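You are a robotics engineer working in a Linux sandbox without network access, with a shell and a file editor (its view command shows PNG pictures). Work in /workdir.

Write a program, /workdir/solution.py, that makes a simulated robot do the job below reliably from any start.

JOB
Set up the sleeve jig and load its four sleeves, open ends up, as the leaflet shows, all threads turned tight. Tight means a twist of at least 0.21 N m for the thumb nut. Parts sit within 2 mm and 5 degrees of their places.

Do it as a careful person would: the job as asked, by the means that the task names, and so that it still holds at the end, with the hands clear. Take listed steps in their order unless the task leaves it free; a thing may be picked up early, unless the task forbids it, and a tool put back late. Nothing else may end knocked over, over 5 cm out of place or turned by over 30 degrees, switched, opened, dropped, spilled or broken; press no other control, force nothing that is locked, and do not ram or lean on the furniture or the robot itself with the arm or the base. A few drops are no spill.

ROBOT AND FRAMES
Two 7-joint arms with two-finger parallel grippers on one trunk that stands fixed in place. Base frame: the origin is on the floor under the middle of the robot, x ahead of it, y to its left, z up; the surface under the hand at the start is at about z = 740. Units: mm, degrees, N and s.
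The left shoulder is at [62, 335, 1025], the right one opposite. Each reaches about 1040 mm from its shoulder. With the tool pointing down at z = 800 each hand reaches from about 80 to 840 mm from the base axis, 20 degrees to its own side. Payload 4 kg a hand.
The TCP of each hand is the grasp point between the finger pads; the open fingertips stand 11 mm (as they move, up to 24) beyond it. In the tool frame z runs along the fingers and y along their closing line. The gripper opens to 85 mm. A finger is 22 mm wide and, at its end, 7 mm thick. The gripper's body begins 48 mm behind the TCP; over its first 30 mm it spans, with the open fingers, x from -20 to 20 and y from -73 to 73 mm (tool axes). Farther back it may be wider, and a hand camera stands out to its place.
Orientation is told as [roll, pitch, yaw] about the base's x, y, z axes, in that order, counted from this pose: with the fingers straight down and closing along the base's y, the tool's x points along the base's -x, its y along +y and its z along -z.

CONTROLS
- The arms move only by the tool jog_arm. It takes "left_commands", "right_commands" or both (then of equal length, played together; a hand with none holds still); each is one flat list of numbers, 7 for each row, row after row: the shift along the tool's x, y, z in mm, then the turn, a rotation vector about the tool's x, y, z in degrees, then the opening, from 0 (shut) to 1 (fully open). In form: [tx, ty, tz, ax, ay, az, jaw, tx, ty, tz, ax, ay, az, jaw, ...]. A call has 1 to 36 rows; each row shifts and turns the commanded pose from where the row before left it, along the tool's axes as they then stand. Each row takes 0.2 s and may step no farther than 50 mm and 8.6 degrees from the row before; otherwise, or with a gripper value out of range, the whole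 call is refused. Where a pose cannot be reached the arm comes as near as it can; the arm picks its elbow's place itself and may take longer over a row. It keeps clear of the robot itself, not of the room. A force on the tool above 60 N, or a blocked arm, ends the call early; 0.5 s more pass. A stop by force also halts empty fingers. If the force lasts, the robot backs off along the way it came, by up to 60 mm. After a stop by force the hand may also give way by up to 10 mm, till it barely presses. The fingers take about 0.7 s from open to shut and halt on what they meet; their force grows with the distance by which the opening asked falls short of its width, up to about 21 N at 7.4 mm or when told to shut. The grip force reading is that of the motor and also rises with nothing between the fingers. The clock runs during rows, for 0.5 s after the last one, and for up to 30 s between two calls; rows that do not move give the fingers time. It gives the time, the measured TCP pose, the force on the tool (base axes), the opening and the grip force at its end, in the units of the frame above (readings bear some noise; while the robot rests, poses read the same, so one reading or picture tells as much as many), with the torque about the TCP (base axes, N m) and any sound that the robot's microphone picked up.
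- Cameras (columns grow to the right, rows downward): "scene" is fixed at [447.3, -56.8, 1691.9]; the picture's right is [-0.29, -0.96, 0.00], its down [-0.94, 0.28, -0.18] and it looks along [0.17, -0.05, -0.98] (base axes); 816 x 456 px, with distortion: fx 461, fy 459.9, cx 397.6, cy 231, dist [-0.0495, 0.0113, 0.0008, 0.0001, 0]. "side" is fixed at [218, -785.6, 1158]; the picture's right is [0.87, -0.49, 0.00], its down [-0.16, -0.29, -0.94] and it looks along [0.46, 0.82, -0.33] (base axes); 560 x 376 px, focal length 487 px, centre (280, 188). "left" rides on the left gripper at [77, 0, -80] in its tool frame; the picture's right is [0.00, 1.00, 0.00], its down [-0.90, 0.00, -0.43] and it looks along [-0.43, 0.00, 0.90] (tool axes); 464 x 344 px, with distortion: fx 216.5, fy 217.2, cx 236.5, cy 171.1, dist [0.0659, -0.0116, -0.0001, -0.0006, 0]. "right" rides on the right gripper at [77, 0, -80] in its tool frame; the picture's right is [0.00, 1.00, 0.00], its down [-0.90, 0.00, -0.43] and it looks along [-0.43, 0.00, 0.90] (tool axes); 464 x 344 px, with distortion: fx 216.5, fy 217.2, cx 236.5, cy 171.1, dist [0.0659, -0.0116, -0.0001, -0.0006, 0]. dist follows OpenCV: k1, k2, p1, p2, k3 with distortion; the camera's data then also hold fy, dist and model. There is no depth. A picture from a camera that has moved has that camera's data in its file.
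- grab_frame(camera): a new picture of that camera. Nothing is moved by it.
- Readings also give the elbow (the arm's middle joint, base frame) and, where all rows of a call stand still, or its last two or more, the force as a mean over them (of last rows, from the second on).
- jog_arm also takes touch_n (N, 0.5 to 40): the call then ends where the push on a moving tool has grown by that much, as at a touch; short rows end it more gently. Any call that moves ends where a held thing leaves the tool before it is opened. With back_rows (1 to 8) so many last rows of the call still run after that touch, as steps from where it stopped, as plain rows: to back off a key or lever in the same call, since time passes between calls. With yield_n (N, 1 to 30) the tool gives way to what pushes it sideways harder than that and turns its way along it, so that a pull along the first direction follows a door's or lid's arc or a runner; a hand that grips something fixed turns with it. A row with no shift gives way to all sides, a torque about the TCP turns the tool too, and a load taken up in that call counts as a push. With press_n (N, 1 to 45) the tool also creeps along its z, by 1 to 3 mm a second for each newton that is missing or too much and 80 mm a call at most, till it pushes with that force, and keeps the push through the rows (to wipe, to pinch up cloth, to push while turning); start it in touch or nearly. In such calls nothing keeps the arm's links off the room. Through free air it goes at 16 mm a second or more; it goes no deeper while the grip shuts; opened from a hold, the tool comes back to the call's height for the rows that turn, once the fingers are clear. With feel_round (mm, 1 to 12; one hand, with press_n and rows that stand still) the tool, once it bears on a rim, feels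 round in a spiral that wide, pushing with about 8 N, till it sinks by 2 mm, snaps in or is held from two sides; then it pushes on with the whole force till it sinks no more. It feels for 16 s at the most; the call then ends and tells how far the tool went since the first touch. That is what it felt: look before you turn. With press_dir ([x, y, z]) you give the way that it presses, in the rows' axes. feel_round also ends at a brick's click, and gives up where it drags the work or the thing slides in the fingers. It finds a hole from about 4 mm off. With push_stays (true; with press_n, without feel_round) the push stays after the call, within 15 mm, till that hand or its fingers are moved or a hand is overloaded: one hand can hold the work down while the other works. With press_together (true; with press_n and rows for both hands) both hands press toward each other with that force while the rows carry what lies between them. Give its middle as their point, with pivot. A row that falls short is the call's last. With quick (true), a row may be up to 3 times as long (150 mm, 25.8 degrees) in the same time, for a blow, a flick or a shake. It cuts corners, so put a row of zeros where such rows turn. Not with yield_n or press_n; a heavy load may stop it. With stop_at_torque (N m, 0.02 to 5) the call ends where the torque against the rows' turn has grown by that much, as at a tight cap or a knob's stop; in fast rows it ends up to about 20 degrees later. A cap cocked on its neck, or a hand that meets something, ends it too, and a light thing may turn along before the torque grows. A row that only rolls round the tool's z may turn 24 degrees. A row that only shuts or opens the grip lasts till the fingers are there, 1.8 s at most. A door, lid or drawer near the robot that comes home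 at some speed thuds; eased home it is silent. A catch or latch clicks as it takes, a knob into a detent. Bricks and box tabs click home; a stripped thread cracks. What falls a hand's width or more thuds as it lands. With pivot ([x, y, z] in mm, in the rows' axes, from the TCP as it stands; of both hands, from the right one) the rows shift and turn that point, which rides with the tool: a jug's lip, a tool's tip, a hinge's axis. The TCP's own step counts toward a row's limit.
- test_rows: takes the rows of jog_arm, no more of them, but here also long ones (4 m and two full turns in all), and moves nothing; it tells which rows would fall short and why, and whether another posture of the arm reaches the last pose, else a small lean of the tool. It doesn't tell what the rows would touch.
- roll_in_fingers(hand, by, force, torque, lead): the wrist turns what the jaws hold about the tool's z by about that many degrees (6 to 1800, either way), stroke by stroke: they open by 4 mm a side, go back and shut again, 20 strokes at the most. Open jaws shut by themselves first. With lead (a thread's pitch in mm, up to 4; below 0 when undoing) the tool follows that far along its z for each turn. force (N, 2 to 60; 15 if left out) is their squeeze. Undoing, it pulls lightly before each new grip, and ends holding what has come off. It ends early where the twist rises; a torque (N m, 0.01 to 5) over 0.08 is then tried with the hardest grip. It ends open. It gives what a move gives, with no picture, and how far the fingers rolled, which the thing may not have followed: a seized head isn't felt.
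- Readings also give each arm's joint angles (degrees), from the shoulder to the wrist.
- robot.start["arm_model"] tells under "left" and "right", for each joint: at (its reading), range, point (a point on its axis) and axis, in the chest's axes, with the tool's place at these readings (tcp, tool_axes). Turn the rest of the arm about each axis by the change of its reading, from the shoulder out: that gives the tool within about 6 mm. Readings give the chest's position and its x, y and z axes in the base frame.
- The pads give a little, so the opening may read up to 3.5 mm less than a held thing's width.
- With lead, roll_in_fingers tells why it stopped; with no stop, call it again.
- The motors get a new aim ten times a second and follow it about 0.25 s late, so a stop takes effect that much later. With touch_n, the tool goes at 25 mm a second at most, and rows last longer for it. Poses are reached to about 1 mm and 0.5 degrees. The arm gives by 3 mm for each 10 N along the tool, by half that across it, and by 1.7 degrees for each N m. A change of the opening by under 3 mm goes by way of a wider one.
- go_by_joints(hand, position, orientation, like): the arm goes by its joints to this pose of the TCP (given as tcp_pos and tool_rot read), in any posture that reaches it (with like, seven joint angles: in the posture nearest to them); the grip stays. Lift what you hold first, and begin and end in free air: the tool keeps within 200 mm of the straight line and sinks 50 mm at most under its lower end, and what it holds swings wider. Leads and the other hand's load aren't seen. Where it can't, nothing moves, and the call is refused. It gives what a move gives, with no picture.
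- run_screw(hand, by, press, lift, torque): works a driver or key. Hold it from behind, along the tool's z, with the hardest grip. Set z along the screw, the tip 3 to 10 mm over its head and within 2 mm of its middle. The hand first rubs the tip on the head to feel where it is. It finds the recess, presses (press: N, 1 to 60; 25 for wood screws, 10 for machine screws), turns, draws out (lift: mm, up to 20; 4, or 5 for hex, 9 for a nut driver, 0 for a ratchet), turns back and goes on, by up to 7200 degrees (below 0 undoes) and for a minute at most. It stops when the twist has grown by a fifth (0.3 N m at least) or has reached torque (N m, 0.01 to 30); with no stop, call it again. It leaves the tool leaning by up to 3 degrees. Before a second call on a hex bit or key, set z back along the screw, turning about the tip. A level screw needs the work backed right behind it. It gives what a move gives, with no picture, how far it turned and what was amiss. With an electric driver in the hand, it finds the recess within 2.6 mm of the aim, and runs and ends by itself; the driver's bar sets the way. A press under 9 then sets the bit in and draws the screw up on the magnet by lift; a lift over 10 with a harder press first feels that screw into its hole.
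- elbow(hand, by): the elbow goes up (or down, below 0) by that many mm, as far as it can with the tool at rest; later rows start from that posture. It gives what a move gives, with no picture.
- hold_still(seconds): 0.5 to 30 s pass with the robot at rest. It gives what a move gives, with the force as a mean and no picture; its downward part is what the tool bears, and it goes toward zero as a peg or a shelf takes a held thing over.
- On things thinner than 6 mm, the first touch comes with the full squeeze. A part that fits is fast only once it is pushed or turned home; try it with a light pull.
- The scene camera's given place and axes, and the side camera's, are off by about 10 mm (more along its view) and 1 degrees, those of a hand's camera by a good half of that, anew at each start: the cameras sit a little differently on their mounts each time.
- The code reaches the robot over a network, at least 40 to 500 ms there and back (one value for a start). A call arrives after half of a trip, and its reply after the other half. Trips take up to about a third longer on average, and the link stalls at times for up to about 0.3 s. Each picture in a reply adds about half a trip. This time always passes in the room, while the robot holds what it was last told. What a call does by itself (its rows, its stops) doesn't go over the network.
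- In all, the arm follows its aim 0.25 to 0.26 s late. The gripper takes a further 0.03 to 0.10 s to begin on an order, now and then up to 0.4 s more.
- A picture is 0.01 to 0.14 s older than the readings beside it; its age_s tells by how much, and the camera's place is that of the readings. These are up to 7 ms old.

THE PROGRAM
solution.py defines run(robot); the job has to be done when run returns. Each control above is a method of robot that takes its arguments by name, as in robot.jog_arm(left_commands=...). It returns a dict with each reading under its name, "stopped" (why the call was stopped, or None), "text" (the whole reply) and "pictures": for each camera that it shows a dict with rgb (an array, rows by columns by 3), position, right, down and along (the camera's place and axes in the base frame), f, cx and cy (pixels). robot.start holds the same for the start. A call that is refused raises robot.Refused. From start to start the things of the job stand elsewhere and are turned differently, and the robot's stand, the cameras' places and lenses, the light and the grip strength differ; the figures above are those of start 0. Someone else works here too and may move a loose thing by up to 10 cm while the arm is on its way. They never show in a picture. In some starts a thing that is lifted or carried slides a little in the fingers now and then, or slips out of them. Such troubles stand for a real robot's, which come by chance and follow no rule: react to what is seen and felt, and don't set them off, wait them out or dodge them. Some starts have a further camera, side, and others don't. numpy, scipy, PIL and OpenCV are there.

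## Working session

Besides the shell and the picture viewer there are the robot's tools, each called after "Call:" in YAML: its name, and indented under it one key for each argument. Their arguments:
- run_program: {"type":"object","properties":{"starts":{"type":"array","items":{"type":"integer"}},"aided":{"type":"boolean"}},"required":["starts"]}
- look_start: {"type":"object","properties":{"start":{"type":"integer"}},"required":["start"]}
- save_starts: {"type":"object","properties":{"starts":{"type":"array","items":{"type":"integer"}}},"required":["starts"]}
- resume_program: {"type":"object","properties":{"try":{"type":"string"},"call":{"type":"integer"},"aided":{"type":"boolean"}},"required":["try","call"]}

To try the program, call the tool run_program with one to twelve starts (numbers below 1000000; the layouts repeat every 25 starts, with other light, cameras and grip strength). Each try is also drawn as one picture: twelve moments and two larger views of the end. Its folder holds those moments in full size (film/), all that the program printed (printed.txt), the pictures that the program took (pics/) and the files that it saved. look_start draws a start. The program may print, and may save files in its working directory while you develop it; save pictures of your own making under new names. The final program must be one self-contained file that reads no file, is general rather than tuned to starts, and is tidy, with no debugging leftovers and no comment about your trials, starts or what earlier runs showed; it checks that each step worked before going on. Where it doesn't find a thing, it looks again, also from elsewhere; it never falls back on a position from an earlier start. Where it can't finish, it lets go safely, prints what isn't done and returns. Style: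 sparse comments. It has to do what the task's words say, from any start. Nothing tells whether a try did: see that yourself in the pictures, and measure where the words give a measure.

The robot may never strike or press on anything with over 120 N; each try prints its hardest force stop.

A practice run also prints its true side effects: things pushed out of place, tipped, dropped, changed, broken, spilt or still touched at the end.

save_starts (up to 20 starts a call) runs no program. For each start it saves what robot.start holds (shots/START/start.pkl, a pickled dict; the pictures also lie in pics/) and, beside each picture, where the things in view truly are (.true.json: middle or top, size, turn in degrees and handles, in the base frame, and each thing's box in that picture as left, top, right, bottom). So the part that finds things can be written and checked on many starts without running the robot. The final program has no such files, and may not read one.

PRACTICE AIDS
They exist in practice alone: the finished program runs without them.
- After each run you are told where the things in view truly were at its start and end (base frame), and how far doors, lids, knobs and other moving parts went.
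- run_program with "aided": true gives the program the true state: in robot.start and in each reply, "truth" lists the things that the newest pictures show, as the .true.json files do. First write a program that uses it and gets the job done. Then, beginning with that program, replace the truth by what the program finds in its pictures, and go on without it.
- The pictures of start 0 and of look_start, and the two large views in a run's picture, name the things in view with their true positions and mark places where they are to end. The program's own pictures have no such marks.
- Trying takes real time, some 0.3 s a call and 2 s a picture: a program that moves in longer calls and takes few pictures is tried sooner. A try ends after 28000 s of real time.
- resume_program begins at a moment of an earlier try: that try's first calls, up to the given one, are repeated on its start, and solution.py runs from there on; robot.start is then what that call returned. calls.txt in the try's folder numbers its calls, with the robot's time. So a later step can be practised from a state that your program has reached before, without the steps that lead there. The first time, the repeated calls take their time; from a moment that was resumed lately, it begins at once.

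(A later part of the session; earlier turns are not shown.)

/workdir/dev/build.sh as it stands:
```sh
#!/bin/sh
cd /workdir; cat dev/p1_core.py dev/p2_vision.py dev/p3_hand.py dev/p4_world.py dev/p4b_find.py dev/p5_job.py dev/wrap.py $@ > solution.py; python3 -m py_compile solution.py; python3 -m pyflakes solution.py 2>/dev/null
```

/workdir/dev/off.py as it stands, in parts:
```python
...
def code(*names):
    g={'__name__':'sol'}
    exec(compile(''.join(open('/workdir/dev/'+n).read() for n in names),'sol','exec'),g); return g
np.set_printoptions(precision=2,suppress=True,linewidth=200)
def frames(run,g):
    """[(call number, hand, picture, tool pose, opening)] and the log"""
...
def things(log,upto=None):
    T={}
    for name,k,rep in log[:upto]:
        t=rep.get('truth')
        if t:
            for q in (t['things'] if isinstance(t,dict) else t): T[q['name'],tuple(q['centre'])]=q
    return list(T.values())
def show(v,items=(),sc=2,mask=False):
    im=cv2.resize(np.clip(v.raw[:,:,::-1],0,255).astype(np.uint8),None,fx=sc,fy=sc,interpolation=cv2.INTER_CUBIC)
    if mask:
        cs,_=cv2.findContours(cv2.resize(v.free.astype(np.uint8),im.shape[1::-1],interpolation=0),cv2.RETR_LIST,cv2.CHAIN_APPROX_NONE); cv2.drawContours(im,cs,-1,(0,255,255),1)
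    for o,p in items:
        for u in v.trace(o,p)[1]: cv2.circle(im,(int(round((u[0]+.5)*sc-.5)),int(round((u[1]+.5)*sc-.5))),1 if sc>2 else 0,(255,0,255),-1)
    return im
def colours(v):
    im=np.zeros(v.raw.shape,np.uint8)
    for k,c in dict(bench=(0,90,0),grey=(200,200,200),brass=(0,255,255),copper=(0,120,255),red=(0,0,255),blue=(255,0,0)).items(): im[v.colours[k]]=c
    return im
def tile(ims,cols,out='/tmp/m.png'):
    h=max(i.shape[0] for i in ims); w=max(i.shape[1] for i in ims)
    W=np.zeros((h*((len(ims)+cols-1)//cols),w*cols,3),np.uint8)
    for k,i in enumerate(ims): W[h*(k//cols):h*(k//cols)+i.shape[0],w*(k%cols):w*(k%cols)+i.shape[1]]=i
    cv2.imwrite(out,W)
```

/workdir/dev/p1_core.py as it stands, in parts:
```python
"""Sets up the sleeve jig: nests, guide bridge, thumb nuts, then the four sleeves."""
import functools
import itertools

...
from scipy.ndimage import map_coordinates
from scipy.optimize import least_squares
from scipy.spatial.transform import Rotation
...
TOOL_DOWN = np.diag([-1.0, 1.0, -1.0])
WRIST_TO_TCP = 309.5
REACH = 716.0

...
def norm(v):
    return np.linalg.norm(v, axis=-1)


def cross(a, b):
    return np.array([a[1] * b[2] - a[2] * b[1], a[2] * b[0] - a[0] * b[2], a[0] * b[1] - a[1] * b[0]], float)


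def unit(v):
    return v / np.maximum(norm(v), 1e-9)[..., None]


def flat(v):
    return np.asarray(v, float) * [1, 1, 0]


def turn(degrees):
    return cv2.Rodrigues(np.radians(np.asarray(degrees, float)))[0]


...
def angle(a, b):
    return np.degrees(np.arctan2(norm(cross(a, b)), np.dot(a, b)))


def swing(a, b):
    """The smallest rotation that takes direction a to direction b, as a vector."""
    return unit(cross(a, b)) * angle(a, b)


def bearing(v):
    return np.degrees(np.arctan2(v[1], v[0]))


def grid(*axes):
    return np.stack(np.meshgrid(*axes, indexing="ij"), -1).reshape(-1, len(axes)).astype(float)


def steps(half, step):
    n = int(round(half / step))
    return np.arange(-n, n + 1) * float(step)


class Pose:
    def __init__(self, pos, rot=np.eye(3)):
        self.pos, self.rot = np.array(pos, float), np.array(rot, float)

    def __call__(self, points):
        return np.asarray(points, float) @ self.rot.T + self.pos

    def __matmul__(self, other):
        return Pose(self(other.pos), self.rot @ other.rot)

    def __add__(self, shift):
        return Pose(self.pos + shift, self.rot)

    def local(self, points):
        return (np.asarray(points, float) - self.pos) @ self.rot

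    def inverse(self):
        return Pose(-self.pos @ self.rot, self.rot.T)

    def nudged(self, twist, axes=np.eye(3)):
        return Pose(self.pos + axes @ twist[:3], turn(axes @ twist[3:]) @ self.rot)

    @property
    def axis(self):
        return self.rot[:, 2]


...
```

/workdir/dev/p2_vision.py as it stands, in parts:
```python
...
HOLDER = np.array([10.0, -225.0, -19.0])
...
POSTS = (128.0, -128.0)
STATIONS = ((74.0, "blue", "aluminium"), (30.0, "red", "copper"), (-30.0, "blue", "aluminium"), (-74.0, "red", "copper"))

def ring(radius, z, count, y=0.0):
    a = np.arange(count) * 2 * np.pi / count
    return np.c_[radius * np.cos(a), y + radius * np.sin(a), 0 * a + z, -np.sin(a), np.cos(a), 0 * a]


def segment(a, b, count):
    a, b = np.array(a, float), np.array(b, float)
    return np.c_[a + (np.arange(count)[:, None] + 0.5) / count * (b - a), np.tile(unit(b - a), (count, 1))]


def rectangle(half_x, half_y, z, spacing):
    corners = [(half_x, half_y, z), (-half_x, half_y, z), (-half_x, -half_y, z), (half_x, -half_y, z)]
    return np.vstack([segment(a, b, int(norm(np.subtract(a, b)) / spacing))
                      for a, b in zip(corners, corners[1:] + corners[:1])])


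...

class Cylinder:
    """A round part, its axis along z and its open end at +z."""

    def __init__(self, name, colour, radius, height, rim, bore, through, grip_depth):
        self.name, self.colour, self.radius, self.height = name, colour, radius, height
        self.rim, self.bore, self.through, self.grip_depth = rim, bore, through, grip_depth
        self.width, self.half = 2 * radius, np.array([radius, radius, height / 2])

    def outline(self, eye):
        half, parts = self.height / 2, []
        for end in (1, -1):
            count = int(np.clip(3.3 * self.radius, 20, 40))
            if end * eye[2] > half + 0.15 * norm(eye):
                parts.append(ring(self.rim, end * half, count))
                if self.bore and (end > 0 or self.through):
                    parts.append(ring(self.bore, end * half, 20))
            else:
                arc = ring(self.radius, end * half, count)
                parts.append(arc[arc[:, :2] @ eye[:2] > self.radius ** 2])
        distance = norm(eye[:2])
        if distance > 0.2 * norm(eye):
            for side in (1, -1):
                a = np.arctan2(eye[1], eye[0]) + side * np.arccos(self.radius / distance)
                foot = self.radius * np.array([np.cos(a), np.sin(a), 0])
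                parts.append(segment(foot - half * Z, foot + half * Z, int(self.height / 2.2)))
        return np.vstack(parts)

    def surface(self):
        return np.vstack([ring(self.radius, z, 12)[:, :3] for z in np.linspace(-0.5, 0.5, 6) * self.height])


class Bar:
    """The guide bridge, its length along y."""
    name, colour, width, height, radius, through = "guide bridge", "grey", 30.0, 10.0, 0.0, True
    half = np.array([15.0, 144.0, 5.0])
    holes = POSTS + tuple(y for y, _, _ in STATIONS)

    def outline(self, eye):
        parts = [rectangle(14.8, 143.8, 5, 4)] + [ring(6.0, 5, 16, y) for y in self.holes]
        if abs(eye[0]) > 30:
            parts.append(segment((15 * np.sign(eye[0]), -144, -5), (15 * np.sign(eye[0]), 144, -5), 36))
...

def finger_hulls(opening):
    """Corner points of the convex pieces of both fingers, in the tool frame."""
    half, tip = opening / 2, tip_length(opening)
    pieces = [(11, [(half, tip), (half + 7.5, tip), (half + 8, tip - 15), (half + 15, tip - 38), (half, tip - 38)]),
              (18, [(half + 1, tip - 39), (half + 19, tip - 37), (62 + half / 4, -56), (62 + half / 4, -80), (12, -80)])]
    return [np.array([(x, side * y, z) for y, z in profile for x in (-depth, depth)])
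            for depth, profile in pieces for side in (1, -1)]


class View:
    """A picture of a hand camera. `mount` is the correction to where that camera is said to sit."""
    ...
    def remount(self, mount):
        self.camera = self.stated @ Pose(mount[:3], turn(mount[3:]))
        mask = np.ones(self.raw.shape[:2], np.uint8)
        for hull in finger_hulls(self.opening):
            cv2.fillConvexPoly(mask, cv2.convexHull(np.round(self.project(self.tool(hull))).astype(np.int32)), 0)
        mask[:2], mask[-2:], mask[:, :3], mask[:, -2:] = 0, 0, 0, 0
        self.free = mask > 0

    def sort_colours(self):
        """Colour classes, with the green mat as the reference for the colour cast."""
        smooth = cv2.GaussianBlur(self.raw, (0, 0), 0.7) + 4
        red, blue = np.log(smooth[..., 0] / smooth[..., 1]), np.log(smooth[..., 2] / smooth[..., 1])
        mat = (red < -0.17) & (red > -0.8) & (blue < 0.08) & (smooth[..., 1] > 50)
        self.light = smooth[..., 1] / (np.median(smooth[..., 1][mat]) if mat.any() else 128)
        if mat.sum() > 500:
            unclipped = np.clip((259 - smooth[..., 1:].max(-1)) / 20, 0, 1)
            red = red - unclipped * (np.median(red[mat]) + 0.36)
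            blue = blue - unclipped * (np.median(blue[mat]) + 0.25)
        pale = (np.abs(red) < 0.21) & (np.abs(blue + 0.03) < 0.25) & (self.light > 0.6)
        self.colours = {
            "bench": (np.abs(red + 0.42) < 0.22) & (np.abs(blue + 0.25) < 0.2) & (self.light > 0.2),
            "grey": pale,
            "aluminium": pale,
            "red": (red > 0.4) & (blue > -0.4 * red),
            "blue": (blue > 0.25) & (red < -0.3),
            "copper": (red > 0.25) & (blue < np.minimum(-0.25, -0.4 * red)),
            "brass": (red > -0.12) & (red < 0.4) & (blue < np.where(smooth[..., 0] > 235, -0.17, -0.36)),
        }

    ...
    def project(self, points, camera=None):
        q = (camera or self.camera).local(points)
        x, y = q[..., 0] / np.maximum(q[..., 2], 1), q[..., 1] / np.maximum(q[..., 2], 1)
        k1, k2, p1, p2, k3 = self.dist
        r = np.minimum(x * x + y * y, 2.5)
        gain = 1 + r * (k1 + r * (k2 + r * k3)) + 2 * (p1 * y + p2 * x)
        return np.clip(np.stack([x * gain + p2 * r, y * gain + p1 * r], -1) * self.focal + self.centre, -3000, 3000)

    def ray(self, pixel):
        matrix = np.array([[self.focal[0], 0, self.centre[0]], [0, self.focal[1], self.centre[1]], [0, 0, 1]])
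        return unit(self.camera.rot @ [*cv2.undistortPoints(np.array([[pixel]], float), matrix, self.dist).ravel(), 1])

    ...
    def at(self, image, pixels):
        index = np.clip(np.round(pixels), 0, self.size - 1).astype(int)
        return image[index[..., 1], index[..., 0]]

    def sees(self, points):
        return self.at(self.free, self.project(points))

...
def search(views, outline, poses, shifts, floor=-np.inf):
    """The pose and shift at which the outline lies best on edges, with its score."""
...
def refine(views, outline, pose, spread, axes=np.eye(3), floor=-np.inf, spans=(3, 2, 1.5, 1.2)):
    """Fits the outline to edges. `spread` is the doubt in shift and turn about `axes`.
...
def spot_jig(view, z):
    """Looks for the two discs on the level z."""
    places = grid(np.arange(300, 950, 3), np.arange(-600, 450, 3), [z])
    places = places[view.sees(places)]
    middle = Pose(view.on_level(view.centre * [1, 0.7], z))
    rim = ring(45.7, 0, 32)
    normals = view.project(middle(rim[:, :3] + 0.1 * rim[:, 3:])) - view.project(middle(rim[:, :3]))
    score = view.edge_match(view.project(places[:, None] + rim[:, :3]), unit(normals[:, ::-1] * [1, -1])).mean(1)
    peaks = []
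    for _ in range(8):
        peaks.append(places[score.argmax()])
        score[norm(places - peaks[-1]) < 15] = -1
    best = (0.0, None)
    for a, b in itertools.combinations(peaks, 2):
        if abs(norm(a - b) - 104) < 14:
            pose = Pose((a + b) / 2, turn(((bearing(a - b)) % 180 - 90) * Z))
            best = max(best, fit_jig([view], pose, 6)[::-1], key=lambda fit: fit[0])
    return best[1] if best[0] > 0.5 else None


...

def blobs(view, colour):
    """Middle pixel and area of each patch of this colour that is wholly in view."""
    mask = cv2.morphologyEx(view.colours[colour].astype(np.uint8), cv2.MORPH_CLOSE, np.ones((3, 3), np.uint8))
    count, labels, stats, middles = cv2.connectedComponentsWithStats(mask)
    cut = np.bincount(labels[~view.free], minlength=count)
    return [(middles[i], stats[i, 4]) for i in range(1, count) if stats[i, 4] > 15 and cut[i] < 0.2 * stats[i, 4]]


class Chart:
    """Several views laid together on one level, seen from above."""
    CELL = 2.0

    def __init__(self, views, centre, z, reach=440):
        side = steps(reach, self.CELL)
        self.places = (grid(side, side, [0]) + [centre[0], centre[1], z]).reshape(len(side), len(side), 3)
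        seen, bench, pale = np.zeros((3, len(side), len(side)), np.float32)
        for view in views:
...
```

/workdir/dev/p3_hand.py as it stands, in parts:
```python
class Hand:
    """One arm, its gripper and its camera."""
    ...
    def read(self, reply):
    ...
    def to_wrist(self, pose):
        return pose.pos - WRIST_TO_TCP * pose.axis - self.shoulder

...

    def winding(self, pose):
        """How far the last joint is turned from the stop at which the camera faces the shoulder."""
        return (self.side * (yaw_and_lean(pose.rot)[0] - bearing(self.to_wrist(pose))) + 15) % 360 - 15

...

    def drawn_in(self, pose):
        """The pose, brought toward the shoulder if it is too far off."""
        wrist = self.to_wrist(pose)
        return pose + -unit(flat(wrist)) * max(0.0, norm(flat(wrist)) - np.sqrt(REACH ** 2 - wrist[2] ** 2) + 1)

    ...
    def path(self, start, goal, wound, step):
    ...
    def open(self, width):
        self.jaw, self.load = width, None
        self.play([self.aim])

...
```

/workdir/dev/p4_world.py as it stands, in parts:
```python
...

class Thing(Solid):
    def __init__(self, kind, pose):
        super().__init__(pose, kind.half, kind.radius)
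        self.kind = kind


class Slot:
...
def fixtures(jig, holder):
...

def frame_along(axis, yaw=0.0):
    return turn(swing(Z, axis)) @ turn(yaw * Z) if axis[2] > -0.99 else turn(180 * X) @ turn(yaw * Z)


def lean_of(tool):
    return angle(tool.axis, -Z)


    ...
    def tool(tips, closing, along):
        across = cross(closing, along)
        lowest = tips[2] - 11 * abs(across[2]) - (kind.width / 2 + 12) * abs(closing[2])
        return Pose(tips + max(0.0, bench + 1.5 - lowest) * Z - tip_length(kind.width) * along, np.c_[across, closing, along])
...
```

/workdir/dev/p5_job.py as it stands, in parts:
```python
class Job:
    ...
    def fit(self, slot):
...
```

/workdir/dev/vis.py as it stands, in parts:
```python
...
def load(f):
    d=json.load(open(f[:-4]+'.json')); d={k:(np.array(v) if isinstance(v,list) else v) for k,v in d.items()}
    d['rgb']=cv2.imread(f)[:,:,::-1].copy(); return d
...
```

View /tmp/m.png

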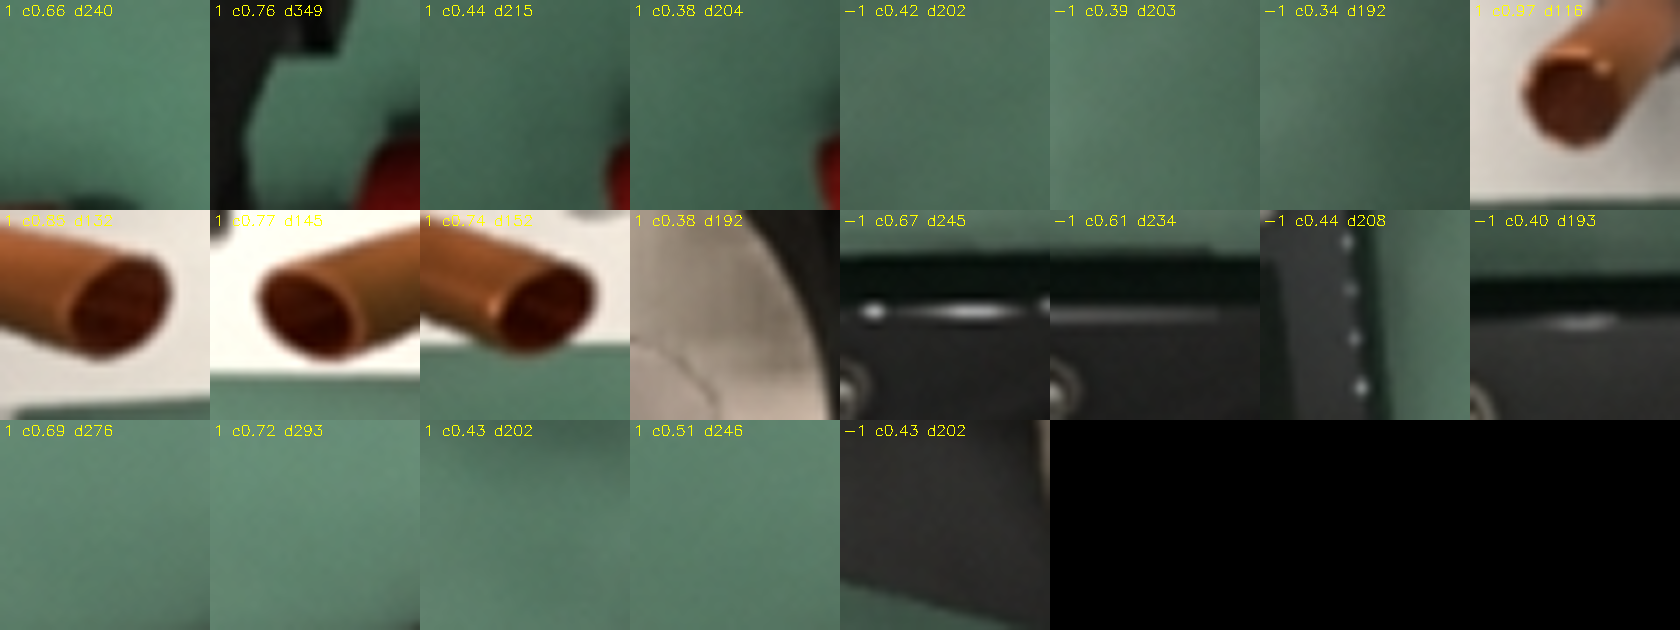

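```bash
cd /workdir; cp -r dev /tmp/dev_old; python3 - <<'E'
import re
p=open('dev/p1_core.py').read()
p=p.replace('import functools\n','import copy\nimport functools\n')
p=p.replace('''def grid(*axes):''','''def heading(degrees):
    return turn(degrees * Z)[:, 0]


def frame_along(axis, yaw=0.0):
    return (turn(swing(Z, axis)) if axis[2] > -0.999 else turn(180 * X)) @ turn(yaw * Z)


def grid(*axes):''')
p=p.replace('''    @property
    def axis(self):''','''    def turned(self, degrees):
        return Pose(self.pos, self.rot @ turn(degrees))

    def levelled(self):
        return Pose(self.pos, turn(bearing(self.rot[:, 0]) * Z))

    @property
    def axis(self):''')
open('dev/p1_core.py','w').write(p)

v=open('dev/p2_vision.py').read()
a=v.index('class Cylinder:'); b=v.index('def finger_hulls')
v=v[:a]+'''class Cylinder:
    """A round part: (radius, length) sections from its top or open end, at +z, downward."""

    def __init__(self, name, colour, sections, bore, grip_depth):
        self.name, self.colour, self.bore, self.grip_depth = name, colour, bore, grip_depth
        self.radius, self.height = sections[0][0], sum(length for _, length in sections)
        self.width, self.half = 2 * self.radius, np.array([self.radius, self.radius, self.height / 2])
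        levels = self.height / 2 - np.cumsum([0] + [length for _, length in sections])
        self.sections = [(radius, top, bottom) for (radius, _), top, bottom in zip(sections, levels, levels[1:])]
        self.surface = np.vstack([ring(radius, z, 12)[:, :3] for radius, top, bottom in self.sections
                                  for z in np.linspace(top, bottom, 2 + int((top - bottom) / 6))])

    def outline(self, eye):
        parts, distance = [], norm(eye[:2])
        for radius, top, bottom in self.sections:
            count = int(np.clip(3.3 * radius, 20, 40))
            for end, z in ((1, top), (-1, bottom)):
                if end * (eye[2] - z) < 0.15 * norm(eye) or (end > 0 and radius < self.radius):
                    arc = ring(radius, z, count)
                    parts.append(arc[arc[:, :2] @ eye[:2] > radius ** 2])
                else:
                    parts.append(ring(0.96 * radius, z, count))
                    if self.bore > 4 and (end > 0 or radius < self.radius):
                        parts.append(ring(self.bore, z, 20))
            if distance > 0.2 * norm(eye):
                for side in (1, -1):
                    foot = radius * heading(bearing(eye) + side * np.degrees(np.arccos(min(radius / distance, 1))))
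                    parts.append(segment(foot + bottom * Z, foot + top * Z, int((top - bottom) / 2.2)))
        points = np.vstack(parts)
        below = np.maximum(self.sections[0][2] - points[:, 2:3], 0) * (eye[2] > 0)
        crossing = points[:, :2] + (eye[:2] - points[:, :2]) * below / (abs(eye[2]) + below + 1)
        return points[(norm(crossing) > self.radius) | (norm(points[:, :2]) > 0.9 * self.radius)
                      | (points[:, 2] > self.sections[0][2]) | (eye[2] < self.sections[0][2])]


class Bar:
    """The guide bridge, its length along y. It is the same either way up and either way round."""
    name, colour, width, height, radius = "guide bridge", "grey", 30.0, 10.0, 0.0
    half = np.array([15.0, 144.0, 5.0])
    holes = POSTS + tuple(y for y, _, _ in STATIONS)
    surface = grid([-15, 15], steps(144, 8), [-5, 5])

    def outline(self, eye):
        face, side = 5 * np.sign(eye[2] + 1e-9), 15 * np.sign(eye[0])
        parts = [rectangle(14.8, 143.8, face, 4)] + [ring(6.0, face, 16, y) for y in self.holes]
        if abs(eye[0]) > 30:
            parts.append(segment((side, -144, -face), (side, 144, -face), 36))
        return np.vstack(parts)


NESTS = {colour: Cylinder(f"{colour} nest", colour, [(11.0, 26.0)], 6.0, 12.0) for colour in ("red", "blue")}
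SLEEVES = {metal: Cylinder(f"{metal} sleeve", metal, [(4.0, 65.0)], 3.3, 17.0) for metal in ("copper", "aluminium")}
NUT = Cylinder("thumb nut", "brass", [(14.0, 11.0), (8.0, 5.0)], 4.9, 13.5)
BRIDGE = Bar()


'''+v[b:]
v=v.replace('''def ring(radius''','''@functools.lru_cache(maxsize=None)
def ring(radius''')
v=v.replace('''        mask = np.ones(self.raw.shape[:2], np.uint8)
        for hull in finger_hulls(self.opening):
            cv2.fillConvexPoly(mask, cv2.convexHull(np.round(self.project(self.tool(hull))).astype(np.int32)), 0)
        mask[:2], mask[-2:], mask[:, :3], mask[:, -2:] = 0, 0, 0, 0
        self.free = mask > 0
''','''        self.free = np.zeros(self.raw.shape[:2], bool)
        self.free[2:-2, 3:-2] = True
        self.free = self.without(map(self.tool, finger_hulls(self.opening))).free

    def without(self, hulls):
        """This view with the convex bodies blanked out."""
        view, mask = copy.copy(self), self.free.astype(np.uint8)
        for hull in hulls:
            hull = hull[self.camera.local(hull)[:, 2] > 0]
            if len(hull):
                cv2.fillConvexPoly(mask, cv2.convexHull(np.round(self.project(hull)).astype(np.int32)), 0)
        view.free = mask > 0
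        return view

    def past(self, solids, point):
        """This view without the solids that stand in front of the point."""
        def in_front(solid):
            gap = solid.distance(point)
            away = unit(solid.distance(point + 0.1 * np.eye(3)) - gap)
            return gap > 0 and (self.camera.pos - point) @ away < -gap and solid.distance(sight).min() < 40
        sight = np.linspace(point, self.camera.pos, 20)
        return self.without(solid.corners(0.5) for solid in solids if in_front(solid))
''')
v=v.replace('''    return best[1] if best[0] > 0.5 else None
''','''    return best[1].levelled() if best[0] > 0.5 else None
''')
a=v.index('def blobs('); b=v.index('class Chart')
v=v[:a]+'''def blobs(view, colour):
    """Middle pixel and area of each patch of this colour."""
    mask = cv2.morphologyEx((view.colours[colour] & view.free).astype(np.uint8), cv2.MORPH_CLOSE, np.ones((3, 3), np.uint8))
    _, _, stats, middles = cv2.connectedComponentsWithStats(mask)
    return [(middle, area) for middle, area in zip(middles[1:], stats[1:, 4]) if area > 15]


'''+v[b:]
open('dev/p2_vision.py','w').write(v)

w=open('dev/p4_world.py').read()
w=w.replace('''

class Thing(Solid):''','''
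    def corners(self, margin=0.0):
        rim = ring(self.radius + margin, 0, 24)[:, :3]
        inner = self.half + [-self.radius, -self.radius, margin]
        return self.pose((grid(*[(-1, 1)] * 3)[:, None] * inner + rim).reshape(-1, 3))


class Thing(Solid):''')
a=w.index('def frame_along'); b=w.index('def lean_of')
w=w[:a]+w[b:]
open('dev/p4_world.py','w').write(w)
E
cat > /tmp/t20.py <<'E'
import sys; sys.path.insert(0,'/workdir/dev')
from off import *
import pickle
g=code('p1_core.py','p2_vision.py','p4_world.py'); globals().update({k:v for k,v in g.items() if k[0]!='_'})
cal=pickle.load(open('/tmp/cal9.pkl','rb'))
F,log=frames('009_start22',g); mr,ml,jp,jr=cal['009_start22']
V={n:View(pic,mr if h=='right' else ml,tool,op) for n,h,pic,tool,op in F if n>120}
print(list(V))
vs=[V[n] for n in V if n>=128 and F[[f[0] for f in F].index(n)][1]=='left']
c=np.array([512.,233.5,754])
best=(0,)
for yaw in range(0,360,15):
    s,p=search(vs[1:],NUT.outline,[Pose(c,frame_along(heading(yaw)))],grid(steps(6,1.5),steps(6,1.5),steps(3,1.5)))
    if s>best[0]: best=(s,p)
print(best[0],best[1].pos,best[1].axis)
for hl in (10,10.5,11,11.5,12):
  for br in (7.5,8,8.5,9):
    K=Cylinder('n','brass',[(14.,hl),(br,16-hl)],4.9,13)
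    p,s=refine(vs[1:],K.outline,best[1],[3,3,3,5,5,5]); print(hl,br,round(s,3),p.pos,p.axis)
p,s=refine(vs[1:],NUT.outline,best[1],[3,3,3,5,5,5])
ims=[]
for v in vs:
    u=v.project(p.pos).round().astype(int)
    ims.append(show(v,[(NUT.outline,p)],6)[6*(u[1]-28):6*(u[1]+28),6*(u[0]-28):6*(u[0]+28)])
for v in vs:
    u=v.project(p.pos).round().astype(int)
    ims.append(cv2.resize(colours(v)[u[1]-28:u[1]+28,u[0]-28:u[0]+28],None,fx=6,fy=6,interpolation=0))
tile(ims,5)
E
python3 /tmp/t20.py
```

```text
[121, 124, 127, 129, 131, 133, 136, 138, 140, 142, 145, 147, 149, 151, 154, 156, 158, 160, 163, 165, 167, 169]
0.4004457374753296 [512.  232.  752.5] [ 0.97 -0.26  0.  ]
10 7.5 0.516 [512.33 232.19 752.63] [ 0.98 -0.22 -0.  ]
10 8 0.535 [512.4  232.24 752.75] [ 0.98 -0.22  0.  ]
10 8.5 0.559 [512.44 232.29 752.75] [ 0.97 -0.22  0.  ]
10 9 0.525 [512.49 232.23 752.67] [ 0.97 -0.22  0.  ]
10.5 7.5 0.559 [512.56 232.32 752.96] [ 0.98 -0.22 -0.01]
10.5 8 0.569 [512.58 232.29 753.06] [ 0.98 -0.22 -0.01]
10.5 8.5 0.588 [512.62 232.34 753.  ] [ 0.98 -0.21 -0.01]
10.5 9 0.58 [512.66 232.24 752.87] [ 0.98 -0.21 -0.01]
11 7.5 0.512 [512.64 232.35 753.13] [ 0.97 -0.23 -0.02]
11 8 0.526 [512.64 232.35 753.05] [ 0.97 -0.23 -0.02]
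11 8.5 0.579 [512.73 232.33 753.13] [ 0.98 -0.21 -0.02]
11 9 0.552 [512.8  232.32 753.  ] [ 0.98 -0.21 -0.01]
11.5 7.5 0.474 [512.54 232.27 752.67] [ 0.97 -0.24 -0.01]
11.5 8 0.492 [512.54 232.32 752.84] [ 0.97 -0.24 -0.02]
11.5 8.5 0.495 [512.58 232.32 752.89] [ 0.97 -0.24 -0.02]
11.5 9 0.484 [512.59 232.31 752.68] [ 0.97 -0.23 -0.01]
12 7.5 0.445 [512.44 232.2  752.44] [ 0.97 -0.24 -0.  ]
12 8 0.428 [512.51 232.22 752.63] [ 0.97 -0.23 -0.  ]
12 8.5 0.466 [512.57 232.3  752.73] [ 0.97 -0.23 -0.01]
12 9 0.438 [512.56 232.25 752.62] [ 0.97 -0.22 -0.01]
```

View /tmp/m.png

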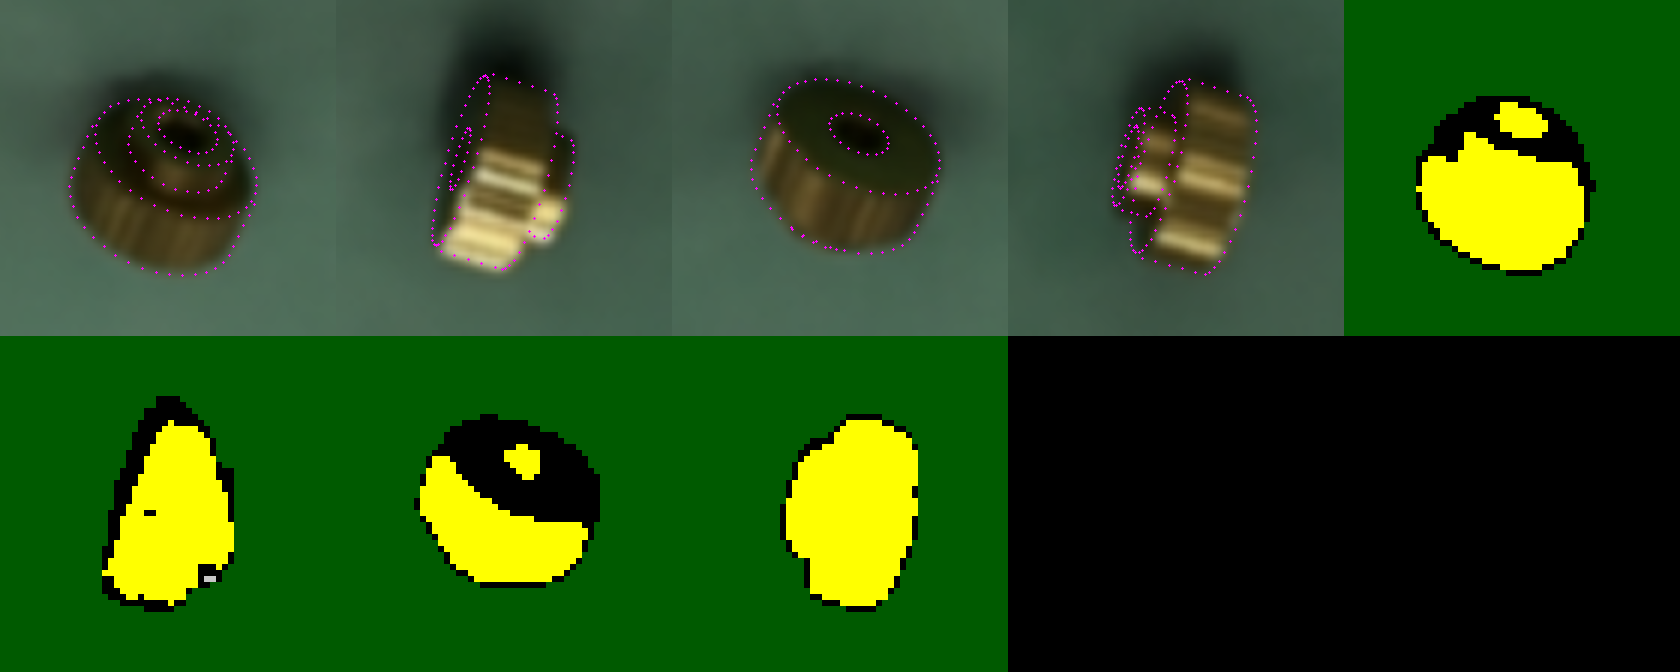

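```bash
cd /workdir; python3 - <<'E'
v=open('dev/p2_vision.py').read()
v=v.replace('[(14.0, 11.0), (8.0, 5.0)]','[(14.0, 10.5), (8.5, 5.5)]')
v=v.replace('''            "brass": (red > -0.12) & (red < 0.4) & (blue < np.where(smooth[..., 0] > 235, -0.17, -0.36)),''',
'''            "brass": (red < 0.4) & (((red > -0.12) & (blue < np.where(smooth[..., 0] > 235, -0.17, -0.36)))
                                    | ((red > -0.35) & (blue < -0.55))),''')
open('dev/p2_vision.py','w').write(v)
p=open('dev/p1_core.py').read()
p=p.replace('import least_squares','import least_squares, minimize')
open('dev/p1_core.py','w').write(p)
E
cat > dev/p4c_round.py <<'E'


class Patch:
    """The patches of a part's colour that a view shows near a place."""

    def __init__(self, view, kind, place):
        self.view, self.kind = view, kind
        reach = int((kind.height / 2 + 35) * view.focal[0] / max(view.camera.local(place)[2], 50))
        self.corner = np.clip(np.round(view.project(place)).astype(int) - reach, 0, view.size - 1)
        window = np.s_[self.corner[1]:self.corner[1] + 2 * reach, self.corner[0]:self.corner[0] + 2 * reach]
        self.free = view.free[window]
        _, labels, stats, middles = cv2.connectedComponentsWithStats((view.colours[kind.colour][window] & self.free).astype(np.uint8))
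        weight = stats[:, 4] / (1 + (3 * norm(middles + self.corner - view.project(place)) / reach) ** 2)
        weight[0] = 0
        self.mask = (labels == weight.argmax()) & (labels > 0)
        self.ray = view.ray(middles[weight.argmax()] + self.corner) if self.mask.sum() > 30 else None

    def overlap(self, pose):
        body = np.zeros(self.mask.shape, np.uint8)
        pixels = self.view.project(pose(0.97 * self.kind.surface)) - self.corner
        cv2.fillConvexPoly(body, cv2.convexHull(np.round(8 * pixels).astype(np.int32)), 1, shift=3)
        body = (body > 0) & self.free
        return (body & self.mask).sum() / max((body | self.mask).sum(), 1)


def openness(views, kind, pose):
    """How much darker the middle of the end at +z is than the metal beside it; None if no view faces that end."""
    top, total, weights = kind.height / 2, 0.0, 0.0
    middle = pose(np.vstack([ring(share * kind.bore, top, 8)[:, :3] for share in (0.2, 0.5)]))
    face = pose(ring((kind.bore + kind.radius) / 2, top, 24)[:, :3])
    for view in views:
        facing = unit(view.camera.pos - pose(top * Z)) @ pose.axis
        if facing > 0.3 and view.sees(middle).all():
            inner, outer = (np.median(view.at(view.raw.max(-1), view.project(points))) + 8 for points in (middle, face))
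            total, weights = total + facing ** 2 * np.log(outer / inner), weights + facing ** 2
    return total / weights if weights else None


def fit_round(views, kind, place):
    """A round part's pose, however it rests, from close views; and a score. Its ends may be swapped."""
    patches = [patch for patch in (Patch(view, kind, place) for view in views) if patch.ray is not None]
    if len(patches) < 2:
        return Pose(place), 0.0
    across = [np.eye(3) - np.outer(patch.ray, patch.ray) for patch in patches]
    centre = np.linalg.solve(sum(across) + 0.01 * np.eye(3),
                             sum(a @ patch.view.camera.pos for a, patch in zip(across, patches)) + 0.01 * place)

    def overlap(pose):
        return np.mean([patch.overlap(pose) for patch in patches])
    axes = [Z] + [turn(yaw * Z) @ turn(tilt * Y) @ Z for tilt, step in ((30, 45), (60, 30), (90, 15)) for yaw in range(0, 360, step)]
    starts = []
    for pose in sorted((Pose(centre, frame_along(axis)) for axis in axes), key=overlap, reverse=True):
        if all(abs(pose.axis @ other.axis) < 0.85 for other in starts):
            starts.append(pose)
    fits = []
    for start in starts[:5] + [Pose(centre)]:
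        twist = minimize(lambda t: -overlap(start.nudged(np.r_[t, 0], start.rot)), np.zeros(5), method="Nelder-Mead",
                         options={"initial_simplex": np.vstack([np.zeros(5), np.diag([4, 4, 4, 12, 12])]), "maxfev": 120}).x
        rough = start.nudged(np.r_[twist, 0], start.rot)
        for pose in (rough, rough.turned(180 * X)):
            _, pose = search(views, kind.outline, [pose], grid(*[steps(2, 1)] * 3))
            pose, support = refine(views, kind.outline, pose, [2, 2, 2, 6, 6, 0], pose.rot)
            fits.append((pose, support * overlap(pose)))
    return max(fits, key=lambda fit: fit[1])
E
cat > /tmp/t21.py <<'E'
import sys; sys.path.insert(0,'/workdir/dev')
from off import *
import pickle
g=code('p1_core.py','p2_vision.py','p4_world.py','p4c_round.py'); globals().update({k:v for k,v in g.items() if k[0]!='_'})
cal=pickle.load(open('/tmp/cal9.pkl','rb'))
K={k.name:k for k in (*NESTS.values(),*SLEEVES.values(),NUT)}
ims=[]
for run,n0 in (('009_start22',120),('009_start4',100)):
    F,log=frames(run,g); mr,ml,jp,jr=cal[run]; jig=Pose(jp,jr); fx=fixtures(jig,jig@Pose(HOLDER))
    V={n:View(pic,mr if h=='right' else ml,tool,op) for n,h,pic,tool,op in F if n>n0}
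    for q in things(log[n0+1:]):
        if q['name'] not in K: continue
        kind=K[q['name']]; c=np.array(q['centre'])
        vs=sorted([v for v in V.values() if v.sees(c) and norm(v.camera.pos-c)<215 and angle(c-v.camera.pos,v.camera.axis)<30],key=lambda v:norm(v.camera.pos-c))
        ch=[]
        for v in vs:
            if all(angle(v.camera.pos-c,w.camera.pos-c)>18 for w in ch): ch.append(v)
        if len(ch)<2: continue
        ch=[v.past(fx,c) for v in ch[:3]]
        t=time.time(); p,s=fit_round(ch,kind,c+[6,-5,0])
        print(run,q['name'],q['tilt'],len(ch),'err',p.pos-c,'axis',p.axis,round(s,2),'open',openness(ch,kind,p),openness(ch,kind,p.turned(180*X)),round(time.time()-t,1))
        for k in range(3):
            if k>=len(ch): ims.append(np.zeros((10,10,3),np.uint8)); continue
            v=ch[k]; u=np.clip(v.project(p.pos).round().astype(int),45,v.size-45)
            ims.append(show(v,[(kind.outline,p)],3,True)[3*(u[1]-45):3*(u[1]+45),3*(u[0]-45):3*(u[0]+45)])
tile(ims,6)
E
python3 /tmp/t21.py
```

```text
009_start22 blue nest 0 2 err [-0.1  -0.43  0.85] axis [-0.01  0.03  1.  ] 0.64 open 1.293183367983872 None 1.3
009_start22 aluminium sleeve 90 3 err [-0.37  0.91 -3.37] axis [0.91 0.42 0.03] 0.25 open None None 2.2
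009_start22 red nest 90 3 err [-0.49 -0.7  -0.65] axis [-0.89 -0.44  0.12] 0.37 open None None 1.6
009_start22 aluminium sleeve 90 3 err [-0.24  0.54 -1.22] axis [ 0.45 -0.89  0.03] 0.24 open None -0.20782499015331268 2.0
009_start22 thumb nut 90 3 err [ 0.54 -0.92 -1.32] axis [ 0.98 -0.2  -0.02] 0.55 open 0.8440414667129517 0.6957477927207947 2.2
009_start4 aluminium sleeve 90 2 err [-29.51  -2.7   51.31] axis [ 0.02 -0.99 -0.12] 0.04 open None None 1.6
009_start4 aluminium sleeve 0 3 err [  3.73 -26.64  -6.84] axis [ 0.88  0.32 -0.35] 0.01 open None -0.00046275829663500195 2.3
009_start4 copper sleeve 0 3 err [ 0.78 -0.67  0.32] axis [-0.01 -0.03  1.  ] 0.29 open 0.5943435024421188 None 2.0
```

View /tmp/m.png

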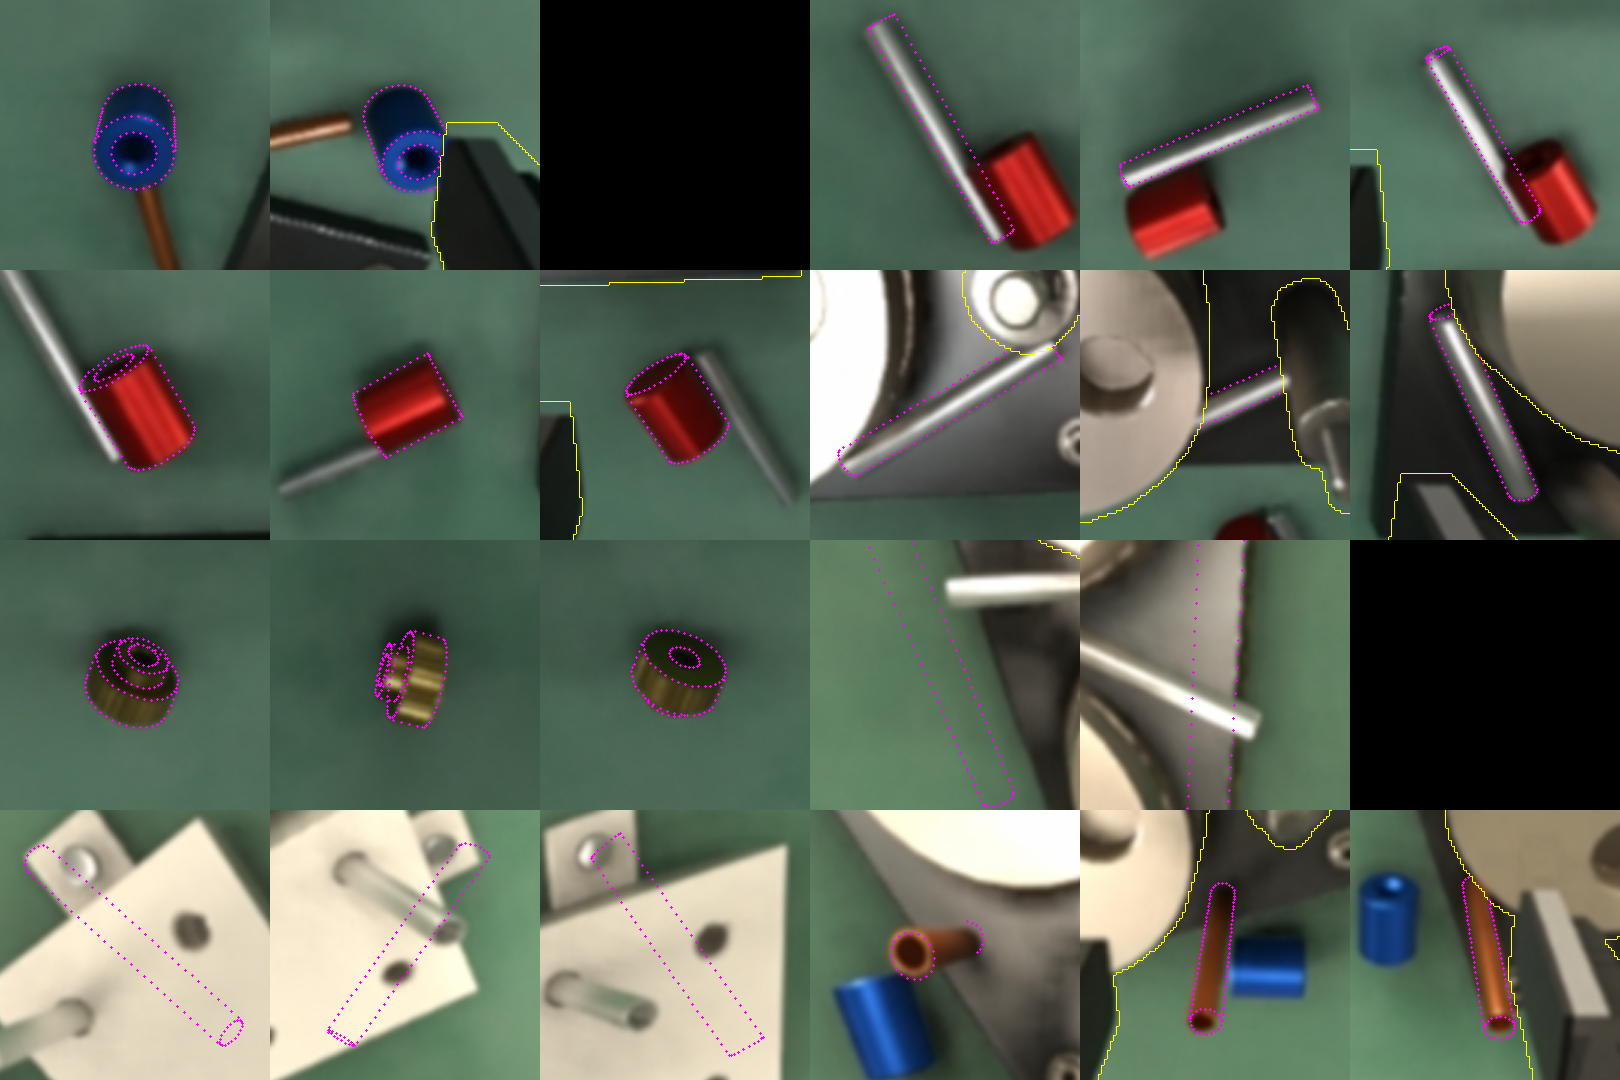

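```bash
cd /workdir; python3 - <<'E'
h=open('dev/p3_hand.py').read()
a=h.index('    def winding(self'); b=h.index('    def drawn_in')
h=h[:a]+'''    def forearm(self, pose):
        """The forearm's direction with the elbow up, and the direction at right angles under it."""
        wrist = self.to_wrist(pose)
        distance, hinge = np.clip(norm(wrist), 150, REACH), cross(Z, unit(flat(wrist)))
        dip = np.arccos((distance ** 2 + FOREARM ** 2 - UPPER_ARM ** 2) / (2 * distance * FOREARM))
        along = turn(np.degrees(dip) * hinge) @ unit(wrist)
        return along, cross(hinge, along)

    def winding(self, pose):
        """How far the last joint is turned from the stop at which the camera faces the shoulder."""
        x, y, _ = self.forearm(pose)[0] @ pose.rot
        return (self.side * bearing((-x, -y)) + 15) % 360 - 15

    def reaches(self, pose):
        along, under = self.forearm(pose)
        return (250 < norm(self.to_wrist(pose)) < REACH and 8 < self.winding(pose) < 315
                and pose.axis @ under > 0.15 and pose.axis @ along > -0.36)

'''+h[b:]
open('dev/p3_hand.py','w').write(h)
p=open('dev/p1_core.py').read()
p=p.replace('WRIST_TO_TCP = 309.5\n','UPPER_ARM, FOREARM, WRIST_TO_TCP = 420.8, 314.4, 309.5\n')
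open('dev/p1_core.py','w').write(p)
E
cat > /tmp/t22.py <<'E'
import sys; sys.path.insert(0,'/workdir/dev')
from off import *
g=code('p1_core.py','p3_hand.py'); globals().update({k:v for k,v in g.items() if k[0]!='_'})
class R: pass
for run in sorted(glob.glob('/workdir/runs/00[6789]*')):
    log=pickle.load(open(run+'/log.pkl','rb')); r=R(); r.start=log[0][2]
    H={n:Hand(r,n) for n in ('left','right')}; E=[]
    for name,k,rep in log:
        if name=='jog_arm':
            n='left' if 'left_commands' in k else 'right'; h=H[n]; h.read(rep); j=rep[n+'_joint angles']
            f,u=h.forearm(h.pose); lean=angle(h.pose.axis,-Z); w=h.winding(h.pose)
            E.append(165-j[6]-w)
            if lean>30 or abs(E[-1])>40: print(run[-11:],n,'lean',round(lean),'wind',round(w),'act',round(165-j[6]),'under',round(h.pose.axis@u,2),'bend',round(angle(f,h.pose.axis)),j,rep['stopped'] or '')
    print(np.percentile(E,[0,5,50,95,100]))
E
python3 /tmp/t22.py | cut -c1-200
```

```text
Traceback (most recent call last):
  File "/tmp/t22.py", line 6, in <module>
    log=pickle.load(open(run+'/log.pkl','rb')); r=R(); r.start=log[0][2]
                    ~~~~^^^^^^^^^^^^^^^^^^^^^
FileNotFoundError: [Errno 2] No such file or directory: '/workdir/runs/006_start0/log.pkl'
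```

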